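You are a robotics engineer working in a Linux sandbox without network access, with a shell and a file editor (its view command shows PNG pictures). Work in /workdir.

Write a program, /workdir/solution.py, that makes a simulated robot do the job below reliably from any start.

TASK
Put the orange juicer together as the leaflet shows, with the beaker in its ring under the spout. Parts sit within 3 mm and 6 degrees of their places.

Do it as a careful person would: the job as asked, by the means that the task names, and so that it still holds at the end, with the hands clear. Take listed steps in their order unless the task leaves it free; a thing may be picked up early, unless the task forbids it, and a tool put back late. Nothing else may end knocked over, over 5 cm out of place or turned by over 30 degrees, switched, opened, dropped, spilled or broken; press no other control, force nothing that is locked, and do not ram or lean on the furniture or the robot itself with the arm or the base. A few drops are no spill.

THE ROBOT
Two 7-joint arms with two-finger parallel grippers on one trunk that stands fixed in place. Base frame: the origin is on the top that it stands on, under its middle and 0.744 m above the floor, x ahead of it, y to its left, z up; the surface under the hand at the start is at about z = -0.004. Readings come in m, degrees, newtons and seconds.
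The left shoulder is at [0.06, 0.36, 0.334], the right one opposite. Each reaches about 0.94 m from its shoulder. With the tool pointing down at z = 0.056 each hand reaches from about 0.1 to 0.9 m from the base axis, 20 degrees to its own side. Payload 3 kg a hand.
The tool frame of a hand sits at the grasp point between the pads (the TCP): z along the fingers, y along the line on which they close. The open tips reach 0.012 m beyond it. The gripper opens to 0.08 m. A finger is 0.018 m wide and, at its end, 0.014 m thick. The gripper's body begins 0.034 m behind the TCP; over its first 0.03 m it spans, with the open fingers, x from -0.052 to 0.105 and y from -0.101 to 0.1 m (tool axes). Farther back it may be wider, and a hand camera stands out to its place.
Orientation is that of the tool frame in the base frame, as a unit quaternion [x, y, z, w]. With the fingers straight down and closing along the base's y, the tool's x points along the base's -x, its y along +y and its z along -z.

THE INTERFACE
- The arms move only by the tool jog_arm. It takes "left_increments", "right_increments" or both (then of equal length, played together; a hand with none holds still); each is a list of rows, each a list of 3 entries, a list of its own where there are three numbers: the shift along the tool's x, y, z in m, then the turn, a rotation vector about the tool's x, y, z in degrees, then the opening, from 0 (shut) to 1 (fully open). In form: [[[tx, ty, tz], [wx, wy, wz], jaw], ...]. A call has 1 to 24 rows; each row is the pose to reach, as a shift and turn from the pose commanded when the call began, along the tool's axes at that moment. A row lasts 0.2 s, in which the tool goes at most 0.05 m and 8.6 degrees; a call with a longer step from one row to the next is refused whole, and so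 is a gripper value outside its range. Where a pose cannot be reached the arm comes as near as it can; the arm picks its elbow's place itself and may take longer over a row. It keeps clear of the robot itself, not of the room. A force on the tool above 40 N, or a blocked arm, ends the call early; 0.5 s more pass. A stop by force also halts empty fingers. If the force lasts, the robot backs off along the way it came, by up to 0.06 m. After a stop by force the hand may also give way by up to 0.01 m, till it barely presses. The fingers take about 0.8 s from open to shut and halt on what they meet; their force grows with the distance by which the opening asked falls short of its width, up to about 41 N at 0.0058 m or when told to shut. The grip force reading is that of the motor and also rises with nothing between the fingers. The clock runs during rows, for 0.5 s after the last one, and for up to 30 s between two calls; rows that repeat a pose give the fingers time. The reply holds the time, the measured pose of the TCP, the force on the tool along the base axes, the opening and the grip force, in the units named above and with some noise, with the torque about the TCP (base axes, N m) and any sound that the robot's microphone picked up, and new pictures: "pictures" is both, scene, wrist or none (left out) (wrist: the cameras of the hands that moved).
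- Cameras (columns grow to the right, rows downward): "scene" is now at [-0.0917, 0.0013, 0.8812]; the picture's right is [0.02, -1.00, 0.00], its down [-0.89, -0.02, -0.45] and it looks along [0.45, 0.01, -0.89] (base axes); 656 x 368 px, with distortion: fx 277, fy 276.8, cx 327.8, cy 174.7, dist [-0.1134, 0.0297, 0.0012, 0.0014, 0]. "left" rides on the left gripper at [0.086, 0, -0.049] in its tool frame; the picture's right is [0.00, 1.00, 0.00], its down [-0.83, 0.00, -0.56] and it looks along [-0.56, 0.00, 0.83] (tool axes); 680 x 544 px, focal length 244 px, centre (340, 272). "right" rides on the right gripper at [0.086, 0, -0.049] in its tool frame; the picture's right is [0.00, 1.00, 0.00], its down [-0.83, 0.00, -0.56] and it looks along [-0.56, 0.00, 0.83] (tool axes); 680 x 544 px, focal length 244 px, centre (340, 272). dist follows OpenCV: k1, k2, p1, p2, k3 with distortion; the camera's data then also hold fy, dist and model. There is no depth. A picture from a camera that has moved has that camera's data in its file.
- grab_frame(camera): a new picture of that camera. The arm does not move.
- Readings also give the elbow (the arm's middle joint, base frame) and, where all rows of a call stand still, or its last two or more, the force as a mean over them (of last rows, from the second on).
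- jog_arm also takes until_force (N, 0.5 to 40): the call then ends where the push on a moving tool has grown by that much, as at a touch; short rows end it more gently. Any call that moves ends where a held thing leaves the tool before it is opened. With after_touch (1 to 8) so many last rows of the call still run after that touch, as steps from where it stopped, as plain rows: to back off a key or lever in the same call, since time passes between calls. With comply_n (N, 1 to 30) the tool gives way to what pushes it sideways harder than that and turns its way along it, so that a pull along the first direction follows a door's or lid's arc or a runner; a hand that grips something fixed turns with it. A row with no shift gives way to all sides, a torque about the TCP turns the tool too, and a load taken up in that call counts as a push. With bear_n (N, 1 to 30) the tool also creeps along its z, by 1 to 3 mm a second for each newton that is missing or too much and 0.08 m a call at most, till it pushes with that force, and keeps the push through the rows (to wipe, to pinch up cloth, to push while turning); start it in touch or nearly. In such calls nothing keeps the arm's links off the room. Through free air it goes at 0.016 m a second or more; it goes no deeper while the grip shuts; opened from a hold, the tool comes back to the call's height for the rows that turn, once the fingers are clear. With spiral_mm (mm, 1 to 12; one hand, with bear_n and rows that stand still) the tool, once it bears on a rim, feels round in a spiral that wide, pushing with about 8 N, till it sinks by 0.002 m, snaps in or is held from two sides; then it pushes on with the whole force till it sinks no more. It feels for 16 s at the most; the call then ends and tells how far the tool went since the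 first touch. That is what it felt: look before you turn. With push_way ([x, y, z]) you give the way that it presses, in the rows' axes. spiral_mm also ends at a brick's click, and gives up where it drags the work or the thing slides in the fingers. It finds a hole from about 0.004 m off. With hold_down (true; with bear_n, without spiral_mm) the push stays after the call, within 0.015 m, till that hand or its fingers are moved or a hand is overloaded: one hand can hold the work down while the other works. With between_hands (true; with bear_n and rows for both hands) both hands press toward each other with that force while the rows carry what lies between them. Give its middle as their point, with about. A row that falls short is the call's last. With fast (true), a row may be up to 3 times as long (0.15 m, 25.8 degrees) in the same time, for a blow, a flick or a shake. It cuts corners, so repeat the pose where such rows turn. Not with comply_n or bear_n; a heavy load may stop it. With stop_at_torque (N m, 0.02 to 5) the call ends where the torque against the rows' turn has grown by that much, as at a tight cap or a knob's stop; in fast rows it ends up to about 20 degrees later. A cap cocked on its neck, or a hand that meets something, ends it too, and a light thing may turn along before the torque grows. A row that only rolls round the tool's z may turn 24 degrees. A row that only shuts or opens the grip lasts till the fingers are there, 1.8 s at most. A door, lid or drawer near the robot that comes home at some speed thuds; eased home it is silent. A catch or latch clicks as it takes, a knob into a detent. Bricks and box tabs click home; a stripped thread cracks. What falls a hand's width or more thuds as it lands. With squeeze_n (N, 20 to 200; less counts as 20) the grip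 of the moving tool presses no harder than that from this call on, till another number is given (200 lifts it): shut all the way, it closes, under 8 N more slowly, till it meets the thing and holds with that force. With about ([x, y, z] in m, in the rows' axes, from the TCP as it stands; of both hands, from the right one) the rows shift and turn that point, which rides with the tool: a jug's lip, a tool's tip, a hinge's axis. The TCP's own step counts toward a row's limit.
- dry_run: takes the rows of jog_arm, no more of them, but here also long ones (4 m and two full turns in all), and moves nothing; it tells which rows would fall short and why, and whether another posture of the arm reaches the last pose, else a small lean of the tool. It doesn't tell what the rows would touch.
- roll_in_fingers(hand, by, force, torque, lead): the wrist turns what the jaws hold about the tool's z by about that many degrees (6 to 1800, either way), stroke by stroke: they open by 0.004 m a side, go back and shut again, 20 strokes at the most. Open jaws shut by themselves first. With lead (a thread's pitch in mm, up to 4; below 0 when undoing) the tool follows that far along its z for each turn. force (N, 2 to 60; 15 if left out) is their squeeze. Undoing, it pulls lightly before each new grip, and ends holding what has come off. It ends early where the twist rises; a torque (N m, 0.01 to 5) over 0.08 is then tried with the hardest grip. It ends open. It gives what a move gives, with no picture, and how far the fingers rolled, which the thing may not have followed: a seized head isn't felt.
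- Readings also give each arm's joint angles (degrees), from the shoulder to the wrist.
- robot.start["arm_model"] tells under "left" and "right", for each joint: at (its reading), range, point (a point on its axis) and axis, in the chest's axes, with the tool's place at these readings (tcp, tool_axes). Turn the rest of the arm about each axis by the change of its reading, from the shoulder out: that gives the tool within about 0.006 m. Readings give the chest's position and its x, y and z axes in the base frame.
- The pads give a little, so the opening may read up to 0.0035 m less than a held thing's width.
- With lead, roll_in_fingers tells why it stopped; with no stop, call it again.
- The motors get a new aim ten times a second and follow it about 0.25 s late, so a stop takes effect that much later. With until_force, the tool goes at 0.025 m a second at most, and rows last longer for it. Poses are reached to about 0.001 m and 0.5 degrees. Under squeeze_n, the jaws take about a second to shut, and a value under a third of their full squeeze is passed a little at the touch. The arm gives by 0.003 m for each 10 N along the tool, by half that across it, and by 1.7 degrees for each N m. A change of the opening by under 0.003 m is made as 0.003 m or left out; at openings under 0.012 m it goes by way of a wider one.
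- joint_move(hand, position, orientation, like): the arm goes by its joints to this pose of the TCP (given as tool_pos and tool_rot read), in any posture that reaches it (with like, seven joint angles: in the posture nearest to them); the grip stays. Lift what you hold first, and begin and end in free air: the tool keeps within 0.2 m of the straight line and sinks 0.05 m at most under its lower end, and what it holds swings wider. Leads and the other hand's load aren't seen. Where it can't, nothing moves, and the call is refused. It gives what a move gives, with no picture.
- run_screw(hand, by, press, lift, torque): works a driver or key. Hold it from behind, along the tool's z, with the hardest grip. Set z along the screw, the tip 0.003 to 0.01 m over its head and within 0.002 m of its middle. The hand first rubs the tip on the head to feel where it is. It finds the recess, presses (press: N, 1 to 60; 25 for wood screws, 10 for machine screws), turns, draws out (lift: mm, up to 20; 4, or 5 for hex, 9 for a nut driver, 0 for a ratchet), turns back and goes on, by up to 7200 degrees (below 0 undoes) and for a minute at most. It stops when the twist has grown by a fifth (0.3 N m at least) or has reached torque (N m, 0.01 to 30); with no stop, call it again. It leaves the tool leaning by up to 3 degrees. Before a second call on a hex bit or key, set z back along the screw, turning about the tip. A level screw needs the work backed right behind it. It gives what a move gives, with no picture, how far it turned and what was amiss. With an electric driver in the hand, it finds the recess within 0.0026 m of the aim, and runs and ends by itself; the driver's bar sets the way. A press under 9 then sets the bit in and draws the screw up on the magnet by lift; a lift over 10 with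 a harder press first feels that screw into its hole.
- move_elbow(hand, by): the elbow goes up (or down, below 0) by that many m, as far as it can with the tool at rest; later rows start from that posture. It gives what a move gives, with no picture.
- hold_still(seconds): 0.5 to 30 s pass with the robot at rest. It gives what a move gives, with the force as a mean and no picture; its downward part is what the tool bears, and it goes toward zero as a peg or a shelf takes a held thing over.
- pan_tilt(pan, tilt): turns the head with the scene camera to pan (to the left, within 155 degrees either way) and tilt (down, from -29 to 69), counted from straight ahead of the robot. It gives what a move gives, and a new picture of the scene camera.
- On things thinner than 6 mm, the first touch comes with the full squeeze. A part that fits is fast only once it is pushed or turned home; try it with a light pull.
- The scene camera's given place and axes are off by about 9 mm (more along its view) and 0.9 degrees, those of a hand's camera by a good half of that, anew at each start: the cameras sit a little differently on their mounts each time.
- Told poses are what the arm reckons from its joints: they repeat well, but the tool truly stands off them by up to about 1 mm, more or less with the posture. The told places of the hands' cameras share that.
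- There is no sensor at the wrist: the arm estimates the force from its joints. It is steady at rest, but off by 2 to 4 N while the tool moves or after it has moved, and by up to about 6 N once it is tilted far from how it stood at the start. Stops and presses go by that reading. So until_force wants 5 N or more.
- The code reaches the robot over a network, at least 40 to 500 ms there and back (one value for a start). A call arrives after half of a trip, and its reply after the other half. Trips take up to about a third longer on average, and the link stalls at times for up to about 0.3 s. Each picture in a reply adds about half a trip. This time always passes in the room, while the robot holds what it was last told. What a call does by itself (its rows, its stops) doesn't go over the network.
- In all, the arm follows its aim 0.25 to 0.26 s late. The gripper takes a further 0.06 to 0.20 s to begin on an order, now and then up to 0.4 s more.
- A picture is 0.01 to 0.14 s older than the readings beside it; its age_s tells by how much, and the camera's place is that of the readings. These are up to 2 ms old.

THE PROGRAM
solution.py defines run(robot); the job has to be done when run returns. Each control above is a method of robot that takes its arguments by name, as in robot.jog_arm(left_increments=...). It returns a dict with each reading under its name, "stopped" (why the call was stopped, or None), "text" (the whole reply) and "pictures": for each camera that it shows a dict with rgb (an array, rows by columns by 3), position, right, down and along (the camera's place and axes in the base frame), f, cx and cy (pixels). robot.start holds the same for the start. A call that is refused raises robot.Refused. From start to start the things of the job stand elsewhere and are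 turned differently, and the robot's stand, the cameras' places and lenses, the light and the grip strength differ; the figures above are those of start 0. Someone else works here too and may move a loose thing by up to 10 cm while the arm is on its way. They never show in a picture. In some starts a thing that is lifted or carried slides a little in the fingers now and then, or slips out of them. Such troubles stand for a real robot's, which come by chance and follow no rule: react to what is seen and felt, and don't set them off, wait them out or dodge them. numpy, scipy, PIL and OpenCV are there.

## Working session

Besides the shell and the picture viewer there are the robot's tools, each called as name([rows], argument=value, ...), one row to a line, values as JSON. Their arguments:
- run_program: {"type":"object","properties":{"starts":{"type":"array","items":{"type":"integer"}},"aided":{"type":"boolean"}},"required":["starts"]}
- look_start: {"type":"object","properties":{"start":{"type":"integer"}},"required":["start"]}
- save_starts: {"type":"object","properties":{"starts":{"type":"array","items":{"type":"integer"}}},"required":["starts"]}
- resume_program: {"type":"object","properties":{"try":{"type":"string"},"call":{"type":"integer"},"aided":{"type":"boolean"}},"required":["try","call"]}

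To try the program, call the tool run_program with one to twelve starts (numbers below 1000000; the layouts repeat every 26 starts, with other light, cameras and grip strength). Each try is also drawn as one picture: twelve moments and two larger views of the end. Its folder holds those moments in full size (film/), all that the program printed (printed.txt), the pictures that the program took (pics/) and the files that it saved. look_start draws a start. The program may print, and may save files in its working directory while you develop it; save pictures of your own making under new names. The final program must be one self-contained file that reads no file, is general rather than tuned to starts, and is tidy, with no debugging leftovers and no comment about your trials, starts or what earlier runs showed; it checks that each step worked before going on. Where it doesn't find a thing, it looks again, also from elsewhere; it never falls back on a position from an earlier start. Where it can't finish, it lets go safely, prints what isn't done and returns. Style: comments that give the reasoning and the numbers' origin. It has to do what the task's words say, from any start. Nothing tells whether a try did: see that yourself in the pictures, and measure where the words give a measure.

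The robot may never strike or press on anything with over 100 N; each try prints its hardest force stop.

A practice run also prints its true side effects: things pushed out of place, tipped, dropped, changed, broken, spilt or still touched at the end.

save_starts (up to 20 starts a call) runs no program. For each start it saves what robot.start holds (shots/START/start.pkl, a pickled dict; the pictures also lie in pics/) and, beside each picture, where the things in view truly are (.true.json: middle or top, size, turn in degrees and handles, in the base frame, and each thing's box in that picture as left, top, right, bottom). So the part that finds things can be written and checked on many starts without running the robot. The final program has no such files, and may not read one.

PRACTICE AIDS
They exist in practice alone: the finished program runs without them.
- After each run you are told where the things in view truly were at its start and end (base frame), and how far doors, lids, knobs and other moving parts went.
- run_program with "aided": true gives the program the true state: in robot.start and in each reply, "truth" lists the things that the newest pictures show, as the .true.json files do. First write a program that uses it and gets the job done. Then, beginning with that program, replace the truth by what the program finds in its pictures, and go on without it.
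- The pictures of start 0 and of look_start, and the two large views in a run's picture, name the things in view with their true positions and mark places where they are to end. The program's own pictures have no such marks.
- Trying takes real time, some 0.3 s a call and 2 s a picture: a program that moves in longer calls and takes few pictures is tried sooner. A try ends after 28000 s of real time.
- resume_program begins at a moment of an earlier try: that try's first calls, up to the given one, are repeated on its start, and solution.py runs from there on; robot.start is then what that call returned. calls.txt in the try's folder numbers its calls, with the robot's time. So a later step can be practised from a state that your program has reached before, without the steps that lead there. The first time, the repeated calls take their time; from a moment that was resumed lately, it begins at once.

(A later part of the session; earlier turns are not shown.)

```bash
cd /workdir/dev && wc -l src/* && cat build.sh && cat src/00_head.py src/10_geometry.py src/20_kinematics.py
```

```text
    1 src/00_head.py
   99 src/10_geometry.py
  109 src/20_kinematics.py
  251 src/30_collision.py
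  112 src/40_arm.py
  148 src/50_shapes.py
   41 src/55_parts.py
  229 src/60_vision.py
  232 src/65_world.py
   62 src/68_plans.py
  124 src/70_mover.py
  154 src/75_fitter.py
  145 src/80_job.py
 1707 total
cd /workdir/dev
if [ "$1" = final ]; then cat src/*.py > ../solution.py; else cat src/*.py tail.py $1 > ../solution.py; fi
python3 -m pyflakes ../solution.py 2>/dev/null; python3 -c "import ast;ast.parse(open('/workdir/solution.py').read())"
"""Put the orange juicer together as its leaflet shows."""
from copy import copy
from dataclasses import dataclass, field, replace

import cv2
import numpy as np
from scipy.spatial import ConvexHull
from scipy.spatial.transform import Rotation


class Trouble(Exception):
    """A step did not work; the message says what was seen or felt."""


class Slip(Trouble):
    """A part has left the hand, at about the given frame."""

    def __init__(self, name, frame):
        super().__init__(f"the {name} slipped out of the fingers")
        self.name, self.frame = name, frame


# ---------------------------------------------------------------------------
# Poses: 4 x 4 matrices, lengths in metres, angles in degrees
# ---------------------------------------------------------------------------
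X, Y, Z = 0, 1, 2
UP = np.array([0.0, 0.0, 1.0])
FINGERS_DOWN = np.diag([-1.0, 1.0, -1.0])


def rot(axis, degrees):
    """Rotation matrices about a coordinate axis, for one angle or an array."""
    angle = np.radians(np.asarray(degrees, float))
    i, j = (axis + 1) % 3, (axis + 2) % 3
    matrix = np.zeros(angle.shape + (3, 3))
    matrix[..., axis, axis] = 1
    matrix[..., i, i] = matrix[..., j, j] = np.cos(angle)
    matrix[..., j, i] = np.sin(angle)
    matrix[..., i, j] = -np.sin(angle)
    return matrix


def pose(position=(0, 0, 0), axes=np.eye(3)):
    matrix = np.eye(4)
    matrix[:3, :3], matrix[:3, 3] = axes, position
    return matrix


def upright(x, y, z, yaw=0.0):
    return pose((x, y, z), rot(Z, yaw))


def shifted(frame, step):
    """The frame moved by a step given in base axes."""
    return pose(frame[:3, 3] + step, frame[:3, :3])


def raised(frame, height):
    return shifted(frame, height * UP)


def inverse(frame):
    return pose(-frame[:3, 3] @ frame[:3, :3], frame[:3, :3].T)


def nudged(frame, twist):
    """The frame moved by a shift and a rotation vector (radians), both along its own axes."""
    return frame @ pose(twist[:3], Rotation.from_rotvec(twist[3:]).as_matrix())


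def twist_between(a, b):
    move = inverse(a) @ b
    return np.concatenate([move[:3, 3], Rotation.from_matrix(move[:3, :3]).as_rotvec()])


def placed(frame, points):
    return np.asarray(points) @ frame[:3, :3].T + frame[:3, 3]


def yaw_of(frame):
    return np.degrees(np.arctan2(frame[1, 0] - frame[0, 1], frame[0, 0] + frame[1, 1]))


def tilt_of(frame):
    return np.degrees(np.arccos(np.clip(frame[2, 2], -1, 1)))


def wrapped(angle, period=360.0):
    return (angle + period / 2) % period - period / 2


def apart(a, b):
    """Distance between two frames as seen from above."""
    return np.linalg.norm(a[:2, 3] - b[:2, 3])


def unit(vectors):
    return vectors / (np.linalg.norm(vectors, axis=-1, keepdims=True) + 1e-12)


# ---------------------------------------------------------------------------
# Arm kinematics. Link lengths, signs and ranges are those of the robot's
# arm_model with all joints turned to zero.
# ---------------------------------------------------------------------------
SIDES = ("left", "right")
SHOULDER = {"left": np.array([0.06, 0.36, 0.334]), "right": np.array([0.06, -0.36, 0.334])}
JOINT_SIGNS = {"left": np.array([-1.0, 1, -1, 1, -1, 1, -1]), "right": np.ones(7)}
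JOINT_RANGE = np.array([[-164.0, 164], [-99, 99], [-164, 164], [6, 170],
                        [-164, 164], [-33, 179], [-209, 119]])  # the elbow folds shut at 170
SHOULDER_TO_ELBOW = np.array([0.0825, 0, 0.316])
ELBOW_TO_WRIST = np.array([-0.0825, 0, 0.384])
WRIST_TO_TCP = np.array([-0.088, 0, 0.207])
LAST_JOINT_SAMPLES = np.arange(-205.0, 116.0, 5.0)


def link_frames(side, joints):
    """(origin, axes) of shoulder, upper arm, forearm, wrist and tool, for postures (..., 7)."""
    q = np.asarray(joints, float) * JOINT_SIGNS[side]
    leaning = rot(Z, q[..., 0]) @ rot(Y, q[..., 1])
    upper = leaning @ rot(Z, q[..., 2])
    elbow = SHOULDER[side] + upper @ SHOULDER_TO_ELBOW
    bent = upper @ rot(Y, q[..., 3])
    wrist = elbow + bent @ ELBOW_TO_WRIST
    forearm = bent @ rot(Z, q[..., 4])
    last = forearm @ rot(Y, q[..., 5])
    tool = wrist + last @ WRIST_TO_TCP, last @ rot(Z, q[..., 6])
    return (SHOULDER[side], leaning), (elbow, upper), (wrist, forearm), (wrist, last), tool


def tool_pose(side, joints):
    return pose(*link_frames(side, joints)[-1])


def postures(side, tool):
    """All postures that reach a tool pose, in closed form; NaN where there is none.

    The last joint's angle is the free parameter. It fixes the wrist's place, whose distance
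    from the shoulder gives the elbow's bend. Wrist and shoulder each have two solutions.
    """
    signs = JOINT_SIGNS[side]
    q7 = LAST_JOINT_SAMPLES * signs[6]
    last = tool[:3, :3] @ rot(Z, -q7)
    reach = SHOULDER[side] - tool[:3, 3] + last @ WRIST_TO_TCP
    a, b = np.linalg.norm(SHOULDER_TO_ELBOW), np.linalg.norm(ELBOW_TO_WRIST)
    straight = np.arcsin(SHOULDER_TO_ELBOW[0] / a) - np.arcsin(ELBOW_TO_WRIST[0] / b)
    found = []
    with np.errstate(invalid="ignore"):
        q4 = np.degrees(straight + np.arccos(((reach ** 2).sum(1) - a * a - b * b) / (2 * a * b)))
        in_forearm = -(rot(Y, -q4) @ SHOULDER_TO_ELBOW + ELBOW_TO_WRIST)
        in_last = np.einsum("nji,nj->ni", last, reach)
        spread = np.arccos(in_forearm[:, Z] / np.hypot(in_last[:, X], in_last[:, Z]))
        for wrist_way in (1, -1):
            q6 = np.degrees(np.arctan2(-in_last[:, X], in_last[:, Z]) + wrist_way * spread)
            turned = np.einsum("nij,nj->ni", rot(Y, q6), in_last)
            q5 = np.degrees(np.arctan2(0, in_forearm[:, X]) - np.arctan2(turned[:, Y], turned[:, X]))
            upper = last @ rot(Y, -q6) @ rot(Z, -q5) @ rot(Y, -q4)
            for way in (1, -1):
                q1 = np.degrees(np.arctan2(way * upper[:, 1, 2], way * upper[:, 0, 2]))
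                q2 = way * np.degrees(np.arccos(np.clip(upper[:, 2, 2], -1, 1)))
                q3 = np.degrees(np.arctan2(way * upper[:, 2, 1], -way * upper[:, 2, 0]))
                found.append(np.stack([q1, q2, q3, q4, q5, q6, q7], 1) * signs)
    middle = JOINT_RANGE.mean(1)
    return wrapped(np.concatenate(found) - middle) + middle


def joint_room(joints):
    """Degrees left to the nearest joint limit; negative beyond it or without a solution."""
    room = np.minimum(joints - JOINT_RANGE[:, 0], JOINT_RANGE[:, 1] - joints).min(-1)
    return np.nan_to_num(room, nan=-1.0)


def reaching(side, tool, room=2.0):
    joints = postures(side, tool)
    return joints[joint_room(joints) > room]


def awkwardness(side, joints):
    """Low for a posture with the elbow up, an untwisted arm and room in every joint."""
    elbow_height = link_frames(side, joints)[1][0][..., Z]
    twist = np.abs(joints[..., [0, 2, 4]]) @ [0.004, 0.008, 0.006]
    return (twist + 8 * np.maximum(0.58 - elbow_height, 0) + 0.04 * np.maximum(5 - joints[..., 5], 0)
            + 0.15 * np.maximum(14 - joint_room(joints), 0))


def follow(side, joints, tools):
    """Postures (len(tools), n, 7) that the least joint motion passes on a way through tool poses.

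    This is close to what the arm does by itself in a jog; like the arm, it spares a joint
    that nears its limit. A posture that loses the way turns to NaN.
    """
    nudges = np.vstack([np.zeros(7), 0.01 * np.eye(7)])
    passed = []
    for tool in tools:
        for _ in range(5):
            tcp, axes = link_frames(side, joints[:, None] + nudges)[-1]
            turn = np.cross(axes, tool[:3, :3], axisa=-2, axisb=-2).sum(-2) / 2
            miss = np.concatenate([tool[:3, 3] - tcp, 0.3 * turn], -1)
            slope = (miss[:, :1] - miss[:, 1:]) / 0.01
            ease = np.ones(joints.shape + (1,))
            for _ in range(2):
                damped = np.swapaxes(slope, 1, 2) @ (ease * slope) + 1e-9 * np.eye(6)
                step = (ease * slope @ np.linalg.solve(damped, miss[:, 0, :, None]))[..., 0]
                room = np.where(step > 0, JOINT_RANGE[:, 1] - joints, joints - JOINT_RANGE[:, 0])
                ease = np.clip((room - 4) / 10, 0.1, 1)[..., None] ** 2
            joints = joints + step / np.maximum(np.abs(step).max(1, keepdims=True) / 12, 1)
        passed.append(np.where(np.linalg.norm(miss[:, :1], axis=2) < 0.001, joints, np.nan))
    return np.array(passed)
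```

```bash
cd /workdir/dev && cat src/30_collision.py src/40_arm.py
```

```text
# ---------------------------------------------------------------------------
# Clearances. The moving arm is a set of balls, whatever stands still a set of prisms.
# The robot's sizes come from its data sheet and from calibrated pictures of it.
# ---------------------------------------------------------------------------
def prism(frame, half_x, half_y, radius, bottom, top, padding=0.0):
    """A rectangle with a border of radius around it, drawn out along the frame's z, then padded."""
    return frame @ pose((0, 0, (bottom + top) / 2)), (half_x, half_y, (top - bottom) / 2, radius, padding)


def rod(start, end, radius):
    start, end = np.asarray(start, float), np.asarray(end, float)
    axes = Rotation.align_vectors([end - start], [UP])[0].as_matrix()
    return prism(pose(start, axes), 0, 0, radius, 0, np.linalg.norm(end - start))


def gaps(prisms, points):
    """Signed distances (..., prisms) from points (..., 3) to the prisms."""
    frames, sizes = (np.array(column, np.float32) for column in zip(*prisms))
    flat = points.reshape(-1, 3).astype(np.float32)
    over = [np.abs(flat @ frames[:, :3, k].T - (frames[:, :3, k] * frames[:, :3, 3]).sum(1)) - sizes[:, k]
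            for k in (X, Y, Z)]
    aside = np.sqrt(np.maximum(over[X], 0) ** 2 + np.maximum(over[Y], 0) ** 2) - sizes[:, 3]
    outside = np.sqrt(np.maximum(aside, 0) ** 2 + np.maximum(over[Z], 0) ** 2)
    inside = np.minimum(np.maximum(aside, over[Z]), 0)
    return (outside + inside - sizes[:, 4]).reshape(points.shape[:-1] + (-1,))


def balls(xs, ys, zs, radius):
    return np.array([(x, y, z, radius) for x in xs for y in ys for z in zs], float)


LINK_BALLS = [  # in the order of link_frames
    np.vstack([balls([0], [-0.08, -0.03, 0.03, 0.08], [0], 0.058), balls([0], [-0.035], [-0.06], 0.06),
               balls([0], [0.035], [0.06], 0.06), balls([0], [0], [0.12, 0.17], 0.06)]),
    np.vstack([balls([-0.0825], [0], [-0.1], 0.06), balls([-0.045], [0.025], [-0.045], 0.058),
               balls([0], [-0.06, 0, 0.06], [0], 0.056)]),
    np.vstack([balls([0], [0], [-0.33, -0.28, -0.22], 0.06), balls([0], [0.045], [-0.175], 0.046),
               balls([0], [0.085], [-0.125, -0.07], 0.036), balls([0], [-0.005, 0.04, 0.082], [0], 0.052)]),
    balls([-0.088], [0], [-0.04, 0.015, 0.07], 0.05),
    np.vstack([balls([-0.02, 0.02], [0], [-0.125], 0.027), balls([0], [-0.066, 0.066], [-0.128], 0.025)])]
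LINK_RADII = np.vstack(LINK_BALLS)[:, 3]
SHOULDER_BALLS = slice(0, 8)
BEYOND_ELBOW_BALLS = slice(16, None)
HAND_BALLS = np.vstack([
    balls([-0.015, 0.015], np.linspace(-0.096, 0.096, 9), [-0.041], 0.007),  # underside of the body
    balls([0], np.linspace(-0.074, 0.074, 5), [-0.077], 0.03),
    balls([-0.047], [-0.011, 0.011], [-0.05, -0.075], 0.008),  # the box on its back
    balls([0.092], [-0.008, 0.008], [-0.056], 0.015),  # the camera
    balls([0.045, 0.07], [0], [-0.075], 0.012)])  # its stalk
TRUNK = [rod((-0.007, 0, 0.1), (-0.19, 0, 0.95), 0.025),  # the head's pole
         prism(upright(-0.015, 0, 0), 0.075, 0.025, 0.01, 0, 0.107),  # its clamp
         prism(upright(0, 0, 0), 0, 0, 0.055, 0, 0.06)]
TRUNK += [prism(upright(x - back, y, 0), *sizes) for x, y, _ in SHOULDER.values() for back, *sizes in (
    (0, 0, 0, 0.07, 0, 0.3),  # an arm's column
    (0.04, 0.04, 0, 0.1, 0, 0.15),  # its foot, with the 0.02 m that the robot keeps from it
    (0.065, 0.06, 0.07, 0.04, 0, 0.03))]  # the plate under that


def hand_balls(opening, load=None):
    """Balls round hand, fingers and what they hold, in the tool frame."""
    pad = opening / 2 + 0.007
    fingers = [balls([-0.003, 0.003], [-pad, pad], [0.005, -0.006], 0.007),
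               balls([0], [-pad - 0.008, pad + 0.008], [-0.022], 0.011)]
    return np.vstack([HAND_BALLS] + fingers + ([] if load is None else [load]))


def ball_centres(origin, axes, cover):
    return origin[..., None, :] + cover[:, :3] @ np.swapaxes(axes, -1, -2)


def ball_clearance(prisms, origin, axes, cover):
    """Clearances (..., prisms) of a set of balls from each prism."""
    return (gaps(prisms, ball_centres(origin, axes, cover)) - cover[:, 3:]).min(-2)


def link_centres(side, joints):
    return np.concatenate([ball_centres(*frame, cover)
                           for frame, cover in zip(link_frames(side, joints), LINK_BALLS)], -2)


def arm_clearance(side, joints, prisms, hand):
    """Clearance of the links from the prisms, and of links and hand from their own shoulder."""
    centres = link_centres(side, joints)
    from_prisms = gaps(prisms, centres[:, SHOULDER_BALLS.stop:]).min(2) - LINK_RADII[SHOULDER_BALLS.stop:]
    far = np.hstack([centres[:, BEYOND_ELBOW_BALLS], ball_centres(*link_frames(side, joints)[-1], hand)])
    radii = np.concatenate([LINK_RADII[BEYOND_ELBOW_BALLS], hand[:, 3]])[:, None] + LINK_RADII[SHOULDER_BALLS]
    from_shoulder = np.linalg.norm(far[:, :, None] - centres[:, None, SHOULDER_BALLS], axis=3) - radii
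    return np.minimum(from_prisms.min(1), from_shoulder.min((1, 2)))


def arm_prisms(side, joints):
    """An arm that stands still, as an obstacle for the other, with 0.015 m to spare."""
    links = [prism(pose(centre), 0, 0, 0, 0, 0, radius + 0.015)
             for centre, radius in zip(link_centres(side, joints), LINK_RADII)]
    return links + [prism(tool_pose(side, joints) @ pose((0.026, 0, 0)), 0.08, 0.1, 0, -0.11, 0.012, 0.015)]


class Router:
    """Finds straight joint moves that lead from one posture to another through free air.

    The arm keeps a margin from everything, and the hand stays above a floor height. An end
    that breaks these rules may be left or reached on a slope that leads out of the breach.
    """
    MARGIN = 0.03
    WEIGHTS = np.array([1, 1.5, 1, 1, 0.7, 0.7, 0.4])  # how far each joint swings the arm

    def __init__(self, side, start, goal, prisms, hand, floor, max_tilt, rng):
        self.side, self.prisms, self.hand, self.floor, self.rng = side, prisms, hand, floor, rng
        self.ends = np.array([start, goal])
        self.end_places, self.end_gaps, self.end_lows, end_tilts = self.measure(self.ends)
        self.max_tilt = max(max_tilt, end_tilts.max() + 10)
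        self.room = min(joint_room(self.ends).min() - 0.1, 7)

    def measure(self, joints):
        tcp, axes = link_frames(self.side, joints)[-1]
        centres = ball_centres(tcp, axes, self.hand)
        gap = np.minimum((gaps(self.prisms, centres).min(-1) - self.hand[:, 3]).min(-1),
                         arm_clearance(self.side, joints, self.prisms, self.hand))
        lowest = (centres[..., Z] - self.hand[:, 3]).min(-1)
        return tcp, gap, lowest, np.degrees(np.arccos(np.clip(-axes[:, 2, 2], -1, 1)))

    def allowed(self, joints):
        tcp, gap, lowest, tilt = self.measure(joints)
        away = np.linalg.norm(tcp[:, None] - self.end_places, axis=2)
        # Past these angles the elbow swings out behind, and the hand folds back on the forearm.
        return ((gap >= np.minimum((self.end_gaps - 0.002 + 0.15 * away).min(1), self.MARGIN))
                & (lowest >= np.minimum((self.end_lows - 0.015 + 0.3 * away).min(1), self.floor))
                & (tilt <= self.max_tilt) & (joint_room(joints) >= self.room)
                & (joints[:, 1] > min(-45, self.ends[:, 1].min() - 5)) & (joints[:, 5] < 125))

    def line(self, a, b):
        return np.linspace(a, b, 3 + int(self.length(a, b) / 2.5))

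    def length(self, a, b):
        return np.linalg.norm((a - b) * self.WEIGHTS, axis=-1)

    def clear(self, a, b):
        return self.allowed(self.line(a, b)).all()

    def grow(self, tree, target, reach):
        """Extend a tree of ways toward a posture; returns the new way, or None if it is stuck."""
        way = tree[self.length(np.array([way[-1] for way in tree]), target).argmin()]
        share = min(reach / (self.length(way[-1], target) + 1e-9), 1)
        line = self.line(way[-1], way[-1] + share * (target - way[-1]))
        free = np.cumprod(self.allowed(line)).sum()
        if free < min(len(line), 6):
            return None
        tree.append(way + [line[-1 if free == len(line) else free - 3]])
        return tree[-1]

    def search(self):
        """RRT-connect: trees from both ends grow toward random postures and toward each other."""
        start, goal = self.ends
        trees = [[start]], [[goal]]
        for turn in range(1200):
            own = turn % 2
            if turn < 8:
                above = reaching(self.side, raised(tool_pose(self.side, self.ends[own]), 0.05 * (1 + turn // 2)))
                target = above[self.length(above, self.ends[own]).argmin()] if len(above) else self.ends[own]
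            else:
                target = (start + self.rng.uniform(-0.1, 1.1, 7) * (goal - start)
                          + self.rng.normal(size=7) * 25 * self.rng.uniform(0.3, 1.5 + turn / 400)
                          + self.rng.uniform() * np.array([0, -25, 0, -25, 0, 30, 0]))
            way = self.grow(trees[own], target, 70)
            back = way and self.grow(trees[1 - own], way[-1], np.inf)
            if back and self.length(back[-1], way[-1]) < 1e-6:
                return (way + back[-2::-1])[::1 - 2 * own]
        return None

    def tighten(self, way):
        """Drop the corners that can be cut, and pull the others in."""
        for _ in range(12):
            k = 1
            while k < len(way) - 1:
                if self.clear(way[k - 1], way[k + 1]):
                    del way[k]
                    continue
                aim = way[k - 1] + self.rng.uniform() * (way[k + 1] - way[k - 1])
                moved = way[k] + self.rng.uniform(0, 0.8, 7) * (aim - way[k])
                if self.clear(way[k - 1], moved) and self.clear(moved, way[k + 1]):
                    way[k] = moved
                k += 1
        return way

    def split(self, a, b):
        """joint_move refuses to sink 0.05 m or stray 0.2 m from the straight line; stay well within."""
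        tcp = link_frames(self.side, self.line(a, b))[-1][0]
        stray = np.linalg.norm(tcp - np.linspace(tcp[0], tcp[-1], len(tcp)), axis=1).max()
        if stray < 0.12 and tcp[:, Z].min() > min(tcp[0, Z], tcp[-1, Z]) - 0.03:
            return [b]
        return self.split(a, (a + b) / 2) + self.split((a + b) / 2, b)

    def route(self):
        """The postures to hop to, or None."""
        way = list(self.ends) if self.clear(*self.ends) else self.search()
        if way is None:
            return None
        way = self.tighten(way)
        return [hop for a, b in zip(way, way[1:]) for hop in self.split(a, b)]


@dataclass
class Approach:
    """A jog that is clear from its first tool pose to its last, and the posture to begin it in."""
    tools: list
    joints: np.ndarray
    cost: float


def in_steps(tools, step):
    """Tool poses at most a step apart along straight moves between the given ones."""
    fine = [tools[0]]
    for a, b in zip(tools, tools[1:]):
        count = 1 + int(np.linalg.norm(b[:3, 3] - a[:3, 3]) / step)
        fine += [pose(a[:3, 3] + (b - a)[:3, 3] * (k + 1) / count, b[:3, :3]) for k in range(count)]
    return fine


def crowding(gap):
    """The cost of a clearance: none from 0.025 m on, and steep below 0.008 m."""
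    return 30 * np.maximum(0.025 - gap, 0) + 300 * np.maximum(0.008 - gap, 0)


def find_approaches(side, ways, prisms, hand, now, count=1):
    """The best few of the offered ways, each a (tool poses, cost) pair, that an arm can go."""
    offers = []
    for tools, cost in ways:
        fine = np.array(in_steps(tools, 0.02))
        gap = ball_clearance(prisms, fine[:, :3, 3], fine[:, :3, :3], hand).min(0)
        joints = reaching(side, tools[-1]) if gap.min() > 0.002 else []
        if len(joints):
            costs = (cost + crowding(gap).sum() + awkwardness(side, joints)
                     + 0.001 * np.abs(joints - now).sum(1))
            order = np.argsort(costs)
            tried = np.concatenate([order[:4], order[4::max(len(order) // 8, 1)]])
            offers.append((costs.min(), fine, tools, joints[tried], costs[tried]))
    found = []
    for least, fine, tools, joints, costs in sorted(offers, key=lambda offer: offer[0]):
        if len(found) >= count and found[count - 1].cost < least:
            break
        passed = follow(side, joints, fine[::-1])
        gap = arm_clearance(side, passed.reshape(-1, 7), prisms, hand).reshape(len(fine), -1).min(0)
        room = joint_room(passed).min(0)
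        costs = costs + 0.15 * np.maximum(12 - room, 0) + crowding(gap - 0.006)
        costs[~((room > 1.5) & (gap > 0.006))] = np.inf
        if np.isfinite(costs.min()):
            found.append(Approach(tools, passed[-1, costs.argmin()], costs.min()))
            found.sort(key=lambda approach: approach.cost)
    return found[:count]


# ---------------------------------------------------------------------------
# The robot's controls
# ---------------------------------------------------------------------------
FULL_OPENING = 0.08


class Link:
    """Makes the calls and keeps the newest of every reading."""

    def __init__(self, robot):
        self.robot = robot
        self.readings = dict(robot.start)

    def call(self, control, **arguments):
        reply = getattr(self.robot, control)(**arguments)
        self.readings.update(reply)
        return reply


class Arm:
    def __init__(self, link, side):
        self.link, self.side = link, side
        self.mount = np.eye(4)  # how its camera sits off the place that the robot tells
        self.part = self.grip = None  # what it holds, and the tool's pose in that part's frame
        self.jaw = min(self.width / FULL_OPENING, 1.0)

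    def reading(self, name):
        return np.array(self.link.readings[f"{self.side}_{name}"], float)

    @property
    def joints(self):
        return self.reading("joint angles")

    @property
    def tool(self):
        return pose(self.reading("tool_pos"), Rotation.from_quat(self.reading("tool_rot")).as_matrix())

    @property
    def width(self):
        return float(self.reading("grip_width"))

    @property
    def held(self):
        """The frame of the part in the hand."""
        return self.tool @ inverse(self.grip)

    def rows(self, targets, step):
        """Rows through the target poses; 8 degrees keeps within a row's limit."""
        here = inverse(self.tool)
        rows, before = [], np.zeros(6)
        for target in targets:
            move = here @ target
            after = np.concatenate([move[:3, 3], Rotation.from_matrix(move[:3, :3]).as_rotvec(degrees=True)])
            count = 1 + int(max(np.linalg.norm((after - before)[:3]) / step,
                                np.linalg.norm((after - before)[3:]) / 8))
            rows += [[row[:3].tolist(), row[3:].tolist(), self.jaw]
                     for row in np.linspace(before, after, count + 1)[1:]]
            before = after
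        return rows

    def call(self, control, **arguments):
        """Make a call, and check that what the hand holds is still there."""
        reply = self.link.call(control, **arguments)
        if "left the tool" in (reply.get("stopped") or ""):  # the jaws take a moment to show whether it is gone
            self.link.call("hold_still", seconds=1.5)
            reply = {**reply, "stopped": None}
        if self.part and self.width < 0.4 * self.part.width:
            slip, self.part = Slip(self.part.name, self.held), None
            raise slip
        return reply

    def jog(self, rows, **options):
        return self.call("jog_arm", **{f"{self.side}_increments": rows}, **options)["stopped"]

    def stay(self, rows, **options):
        return self.jog([[[0, 0, 0], [0, 0, 0], self.jaw]] * rows, **options)

    def is_at(self, tool, within=0.003):
        """Whether the tool has this pose; a degree counts as a millimetre."""
        miss = twist_between(self.tool, tool)
        return max(np.linalg.norm(miss[:3]), 0.001 * np.degrees(np.linalg.norm(miss[3:]))) < within

    def slide(self, target, step=0.02, **options):
        """Go straight to a pose and settle there; returns why the call was stopped, if it was."""
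        for _ in range(3):
            rows = self.rows([target], step)
            stopped = self.jog((rows + rows[-1:])[:24], **options)
            if stopped or self.is_at(target):
                break
        return stopped

    def can_slide(self, targets):
        reply = self.link.call("dry_run", **{f"{self.side}_increments": self.rows(targets, 0.03)[:24]})
        return "fall short" not in reply["text"]

    def set_jaws(self, opening, **options):
        self.jaw = float(np.clip(opening / FULL_OPENING, 0, 1))
        self.stay(2, **options)

    def hop(self, joints):
        """One joint move; False if the robot refuses it."""
        tool = tool_pose(self.side, joints)
        try:
            stopped = self.call("joint_move", hand=self.side, position=tool[:3, 3].tolist(), like=joints.tolist(),
                                orientation=Rotation.from_matrix(tool[:3, :3]).as_quat().tolist())["stopped"]
        except self.link.robot.Refused:
            return False
        if stopped:
            raise Trouble(f"the {self.side} arm was stopped: {stopped}")
        return True
```

```bash
cd /workdir/dev && cat src/50_shapes.py src/55_parts.py
```

```text
# ---------------------------------------------------------------------------
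# Shapes: what a camera can see of a thing, as short pieces of edge between two faces
# ---------------------------------------------------------------------------
MM = 0.001
EDGE = np.dtype([("point", float, 3), ("along", float, 3), ("faces", float, (2, 3)),
                 ("crease", float), ("clear", bool), ("round", bool)])


@dataclass
class Shape:
    """Edge pieces, and the solids that hide what is behind them.

    A piece shows where one of its faces turns away from the camera, and with the weight
    of its crease where both are seen. The pieces marked round look the same at any yaw.
    """
    edges: np.ndarray
    profiles: list = field(default_factory=list)  # solids of revolution: (frame, rows of radius and z)
    hulls: list = field(default_factory=list)  # convex solids: the planes of their faces
    corners: list = field(default_factory=list)  # points round each solid of either kind

    def __add__(self, other):
        return Shape(np.concatenate([self.edges, other.edges]),
                     self.profiles + other.profiles, self.hulls + other.hulls, self.corners + other.corners)

    def only(self, chosen):
        return Shape(self.edges[chosen], self.profiles, self.hulls, self.corners)

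    def at(self, frame):
        """The same shape, set at a frame."""
        edges, axes = self.edges.copy(), frame[:3, :3]
        edges["point"] = placed(frame, edges["point"])
        edges["along"], edges["faces"] = edges["along"] @ axes.T, edges["faces"] @ axes.T
        edges["round"] &= np.hypot(*frame[:2, 3]) < 0.005 and tilt_of(frame) < 5
        return Shape(edges, [(frame @ own, profile) for own, profile in self.profiles],
                     [planes @ inverse(frame) for planes in self.hulls], [placed(frame, points) for points in self.corners])

    def hides(self, points, eye):
        """Which points a solid hides from the eye; both are in the shape's frame."""
        hidden = np.zeros(len(points), bool)
        with np.errstate(invalid="ignore", divide="ignore"):
            for planes in self.hulls:
                hidden |= crosses_hull(planes, points, eye - points)
            for frame, profile in self.profiles:
                hidden |= crosses_lathe(profile, placed(inverse(frame), points), (eye - points) @ frame[:3, :3])
        return hidden


def crosses_hull(planes, points, sights):
    closing = sights @ planes[:, :3].T
    crossing = -(points @ planes[:, :3].T + planes[:, 3]) / closing
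    return np.where(closing < 0, crossing, 0).max(1, initial=0) < np.where(closing >= 0, crossing, 1).min(1, initial=1)


def crosses_lathe(profile, points, sights):
    """Each stretch of the profile sweeps a cone; solve for the share of it where a line of sight hits."""
    (radius, z), (widening, rise) = profile[:-1].T, np.diff(profile, axis=0).T
    start, rate = (z - points[:, 2:]) / sights[:, 2:], rise / sights[:, 2:]
    pp, ps, ss = ((u[:, :2] * v[:, :2]).sum(1, keepdims=True)
                  for u, v in ((points, points), (points, sights), (sights, sights)))
    a = ss * rate ** 2 - widening ** 2
    b = rate * (ps + start * ss) - radius * widening
    c = pp + 2 * start * ps + start ** 2 * ss - radius ** 2
    share = (np.sqrt(b * b - a * c) * [[[1]], [[-1]]] - b) / a
    return ((np.abs(share - 0.5) <= 0.5) & (np.abs(start + share * rate - 0.5) < 0.5)).any((0, 2))


def pieces(starts, ends, faces=0.0, creases=1.0, step=5.3):
    """Straight edges in pieces no longer than the step. Without faces they show from every side."""
    whole = np.zeros(starts.shape[:-1], EDGE)
    whole["point"], whole["along"], whole["faces"], whole["crease"] = starts, ends - starts, faces, creases
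    counts = (np.linalg.norm(ends - starts, axis=-1).ravel() / step).astype(int) + 1
    edges = np.repeat(whole.ravel(), counts)
    edges["along"] *= MM / np.repeat(counts, counts)[:, None]
    edges["point"] = MM * edges["point"] + np.concatenate([np.arange(n) + 0.5 for n in counts])[:, None] * edges["along"]
    edges["clear"] = not np.any(faces)
    return edges


def loft(loops, creases, corner, step=8.0):
    """Edges of the skin over loops of points (loops, corners, 3) that run counterclockwise."""
    onward = np.roll(loops, -1, 1)
    normals = unit(np.cross(onward[1:] - loops[:-1], loops[1:] - onward[:-1]))
    return np.concatenate([
        pieces(loops[1:-1], onward[1:-1], np.stack([normals[:-1], normals[1:]], 2), np.array(creases)[1:-1, None], step),
        pieces(loops[:-1], loops[1:], np.stack([np.roll(normals, 1, 1), normals], 2),
               corner * (np.abs(normals[..., Z]) < 0.5))])


def polygon(sides, first=0.0):
    return rot(Z, first + np.arange(sides) * 360 / sides)[:, :2, X]


def lathe(profile, clear=False):
    """A solid of revolution. The profile's rows (radius, z, crease) run outward, up and inward."""
    profile = np.array(profile, float)
    ring = polygon(60 if profile[:, 0].max() > 45 else 36 if profile[:, 0].max() > 18 else 24)
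    ring = ring * 2 / (1 + np.cos(np.pi / len(ring)))  # corners and sides straddle the true circle
    loops = np.array([np.c_[radius * ring, np.full(len(ring), z)] for radius, z, _ in profile])
    edges = loft(loops, profile[:, 2], 0)
    edges["clear"], edges["round"] = clear, True
    if clear:
        return Shape(edges)
    return Shape(edges, profiles=[(np.eye(4), MM * profile[:, :2])], corners=[MM * loops[:, ::2].reshape(-1, 3)])


def block(outline, bottom, top, crease=0.6, corner=0.4):
    """An upright prism on a convex, counterclockwise outline."""
    outline = np.array(outline, float)
    middle = 0 * outline + outline.mean(0)
    loops = np.array([np.c_[loop, np.full(len(outline), z)]
                      for loop, z in ((middle, bottom), (outline, bottom), (outline, top), (middle, top))])
    return Shape(loft(loops, (0, 0, crease, 0), corner)) + solid(loops[1:3].reshape(-1, 3))


def solid(corners):
    """The convex hull of some corners, which only hides things."""
    corners = MM * np.array(corners, float)
    return Shape(np.zeros(0, EDGE), hulls=[np.unique(ConvexHull(corners).equations.round(9), axis=0)], corners=[corners])


def rectangle(x0, x1, y0, y1):
    return [(x0, y0), (x1, y0), (x1, y1), (x0, y1)]


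def hexagon(across_flats):
    return polygon(6, 30) * across_flats / np.sqrt(3)


def hex_bar(profile):
    """A convex hexagonal bar; the profile's rows are (width across the flats, z, crease)."""
    loops = np.array([np.c_[hexagon(width), np.full(6, z)] for width, z, _ in profile])
    return Shape(loft(loops, np.array(profile)[:, 2], 0.5, step=2.5)) + solid(loops.reshape(-1, 3))


def mirrored(half):
    """A counterclockwise outline from its half at positive x."""
    return half + [(-x, y) for x, y in half[::-1]]


def lines(*ends, step=5.3):
    return Shape(pieces(*np.array(ends, float).swapaxes(0, 1), step=step))


def loop(outline, z):
    corners = [(x, y, z) for x, y in outline]
    return lines(*zip(corners, corners[1:] + corners[:1]))


# Sizes in mm, fitted to calibrated pictures. Each part stands on z = 0, round its own axis;
# the base's ring and fork and the bowl's spout lie toward -y.
RING = pose((0, -109 * MM, 0))
BOARD = pose((0, -0.0963, 0.005), rot(X, -30))
SHAPES = {
    "base": (lathe([(65, 10.3, 0), (64.1, 10.3, 0.5), (58.4, 91.6, 0), (57.9, 91.6, 0.6), (57.9, 99.4, 0.6), (55, 100.5, 0),
                    (0, 100.5, 0)])
             + lathe([(15, 100.5, 0), (13.7, 100.5, 0.4), (13.7, 116, 0.5), (0, 116, 0)])
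             + loop(hexagon(11.9), 116.1)
             + lathe([(32, 10.3, 0), (31.1, 10.3, 1), (31.1, 15.4, 0.2), (27.2, 15.4, 0.2), (27.2, 10.3, 1), (0, 10.3, 0)]).at(RING)
             + block(mirrored([(22.1, -145.7), (35.3, -139.7), (44, -128.4), (65.8, -40.1),
                               (65.8, 40.9), (56.5, 57.3), (40.5, 65.9)]), 2.5, 10.3, 0.4, 0)
             + solid([(x, y, z) for x in (-17, 17) for y in (-78, -58) for z in (90, 104)])),
    "beaker": lathe([(0, 0, 0), (26, 0.8, 0.6), (29.1, 75, 1), (26.1, 75, 1), (23.2, 4.1, 1), (0, 4.1, 0)], clear=True),
    "spindle": hex_bar([(0, 0, 0), (10.6, 0, 1), (12, 2.5, 0.2), (12, 67.5, 0.2), (10.6, 70, 1), (0, 70, 0)]),
    "holder": block(rectangle(-29.9, 29.9, -29.9, 29.9), 0, 23.4),
    "bowl": (lathe([(0, 0, 0), (54.3, 0, 0), (67.9, 9.6, 0), (68.1, 44.8, 1), (64.9, 44.8, 1), (64.8, 11.1, 0.5),
                    (58.1, 3.7, 0.5), (18, 3.7, 0), (18, 21.2, 0.6), (15.5, 21.2, 0.8), (15.5, 0, 0)])
             + block(rectangle(-9.4, -6.8, -99, -57), 0, 11.1, 1, 0) + block(rectangle(6.8, 9.4, -99, -57), 0, 11.1, 1, 0)
             + solid([(x, y, z) for x in (-8, 8) for y in (-99, -57) for z in (0, 3.5)])),
    "strainer": lathe([(0, 0, 0), (63, 0.9, 0), (62.9, 11.2, 0.6), (60, 11.2, 0.6), (60, 4.3, 0.3), (15.9, 4.3, 0.3),
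                       (15.9, 15.5, 0.6), (7.4, 15.5, 0.8), (7.4, 0, 0)]),
    "lemon cone": lathe([(0, 0, 0), (27, 0, 0), (27, 2.9, 0.4), (21, 2.9, 0.3), (20.8, 12, 0), (18.4, 22, 0),
                         (13.3, 32, 0), (6.3, 40, 0), (0, 42.8, 0)]),
    "orange cone": lathe([(0, 0, 0), (28.8, 0, 0), (28.9, 12, 0), (25.7, 25, 0), (19.8, 38, 0), (8.5, 50, 0),
                          (0, 54, 0)]),
    "cover": (lathe([(0, 0, 0), (63.2, 0, 0.3), (63.2, 8.5, 0.6), (68.7, 8.5, 1), (62.8, 11.8, 0), (55.8, 48.4, 0),
                     (39.9, 65.2, 0.3), (0, 65.2, 0)], clear=True)
              + lathe([(0, 66.3, 0), (8.9, 66.3, 0), (8.9, 73.6, 0), (12.6, 73.6, 0), (12.8, 75, 0), (12.8, 86.6, 0), (11.9, 88, 0.3), (0, 88, 0)])),
    # The leaflet's board leans back by 30 degrees; its border and the lines between its panels show.
    "leaflet": (lines(*[((u, 0, 0), (u, 0, 300)) for u in (-210, 210)], *[((-210, 0, v), (210, 0, v)) for v in (0, 300)],
                      *[((u, 0, 8), (u, 0, 269)) for u in (-201, -121, -41, 41, 121, 201)], step=10)
                + solid([(u, depth, v) for u in (-208, 208) for depth in (1, 4) for v in (2, 298)])).at(BOARD),
}
# The borders of a finger's rubber tip, and the whole finger as a solid; y points away from the pad.
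FINGER = (lines(((8.7, 2, 9.8), (8.7, 7, 9.8)), ((8.7, 9.4, 7), (8.7, 9.5, -5)),
                ((7, 7.7, -6), (-7, 7.7, -6)), ((-8.7, 1.5, -5.3), (-8.7, 5.5, -5.3)), step=1.3)
          + solid([(x, y, z) for x in (-8.3, 8.3) for y in (-1, 14) for z in (-5, 8.5)])
          + solid([(x, y, z) for x in (-9, 9) for y, z in ((10.5, -7), (15, -7), (14, -40), (29, -40))]))
```

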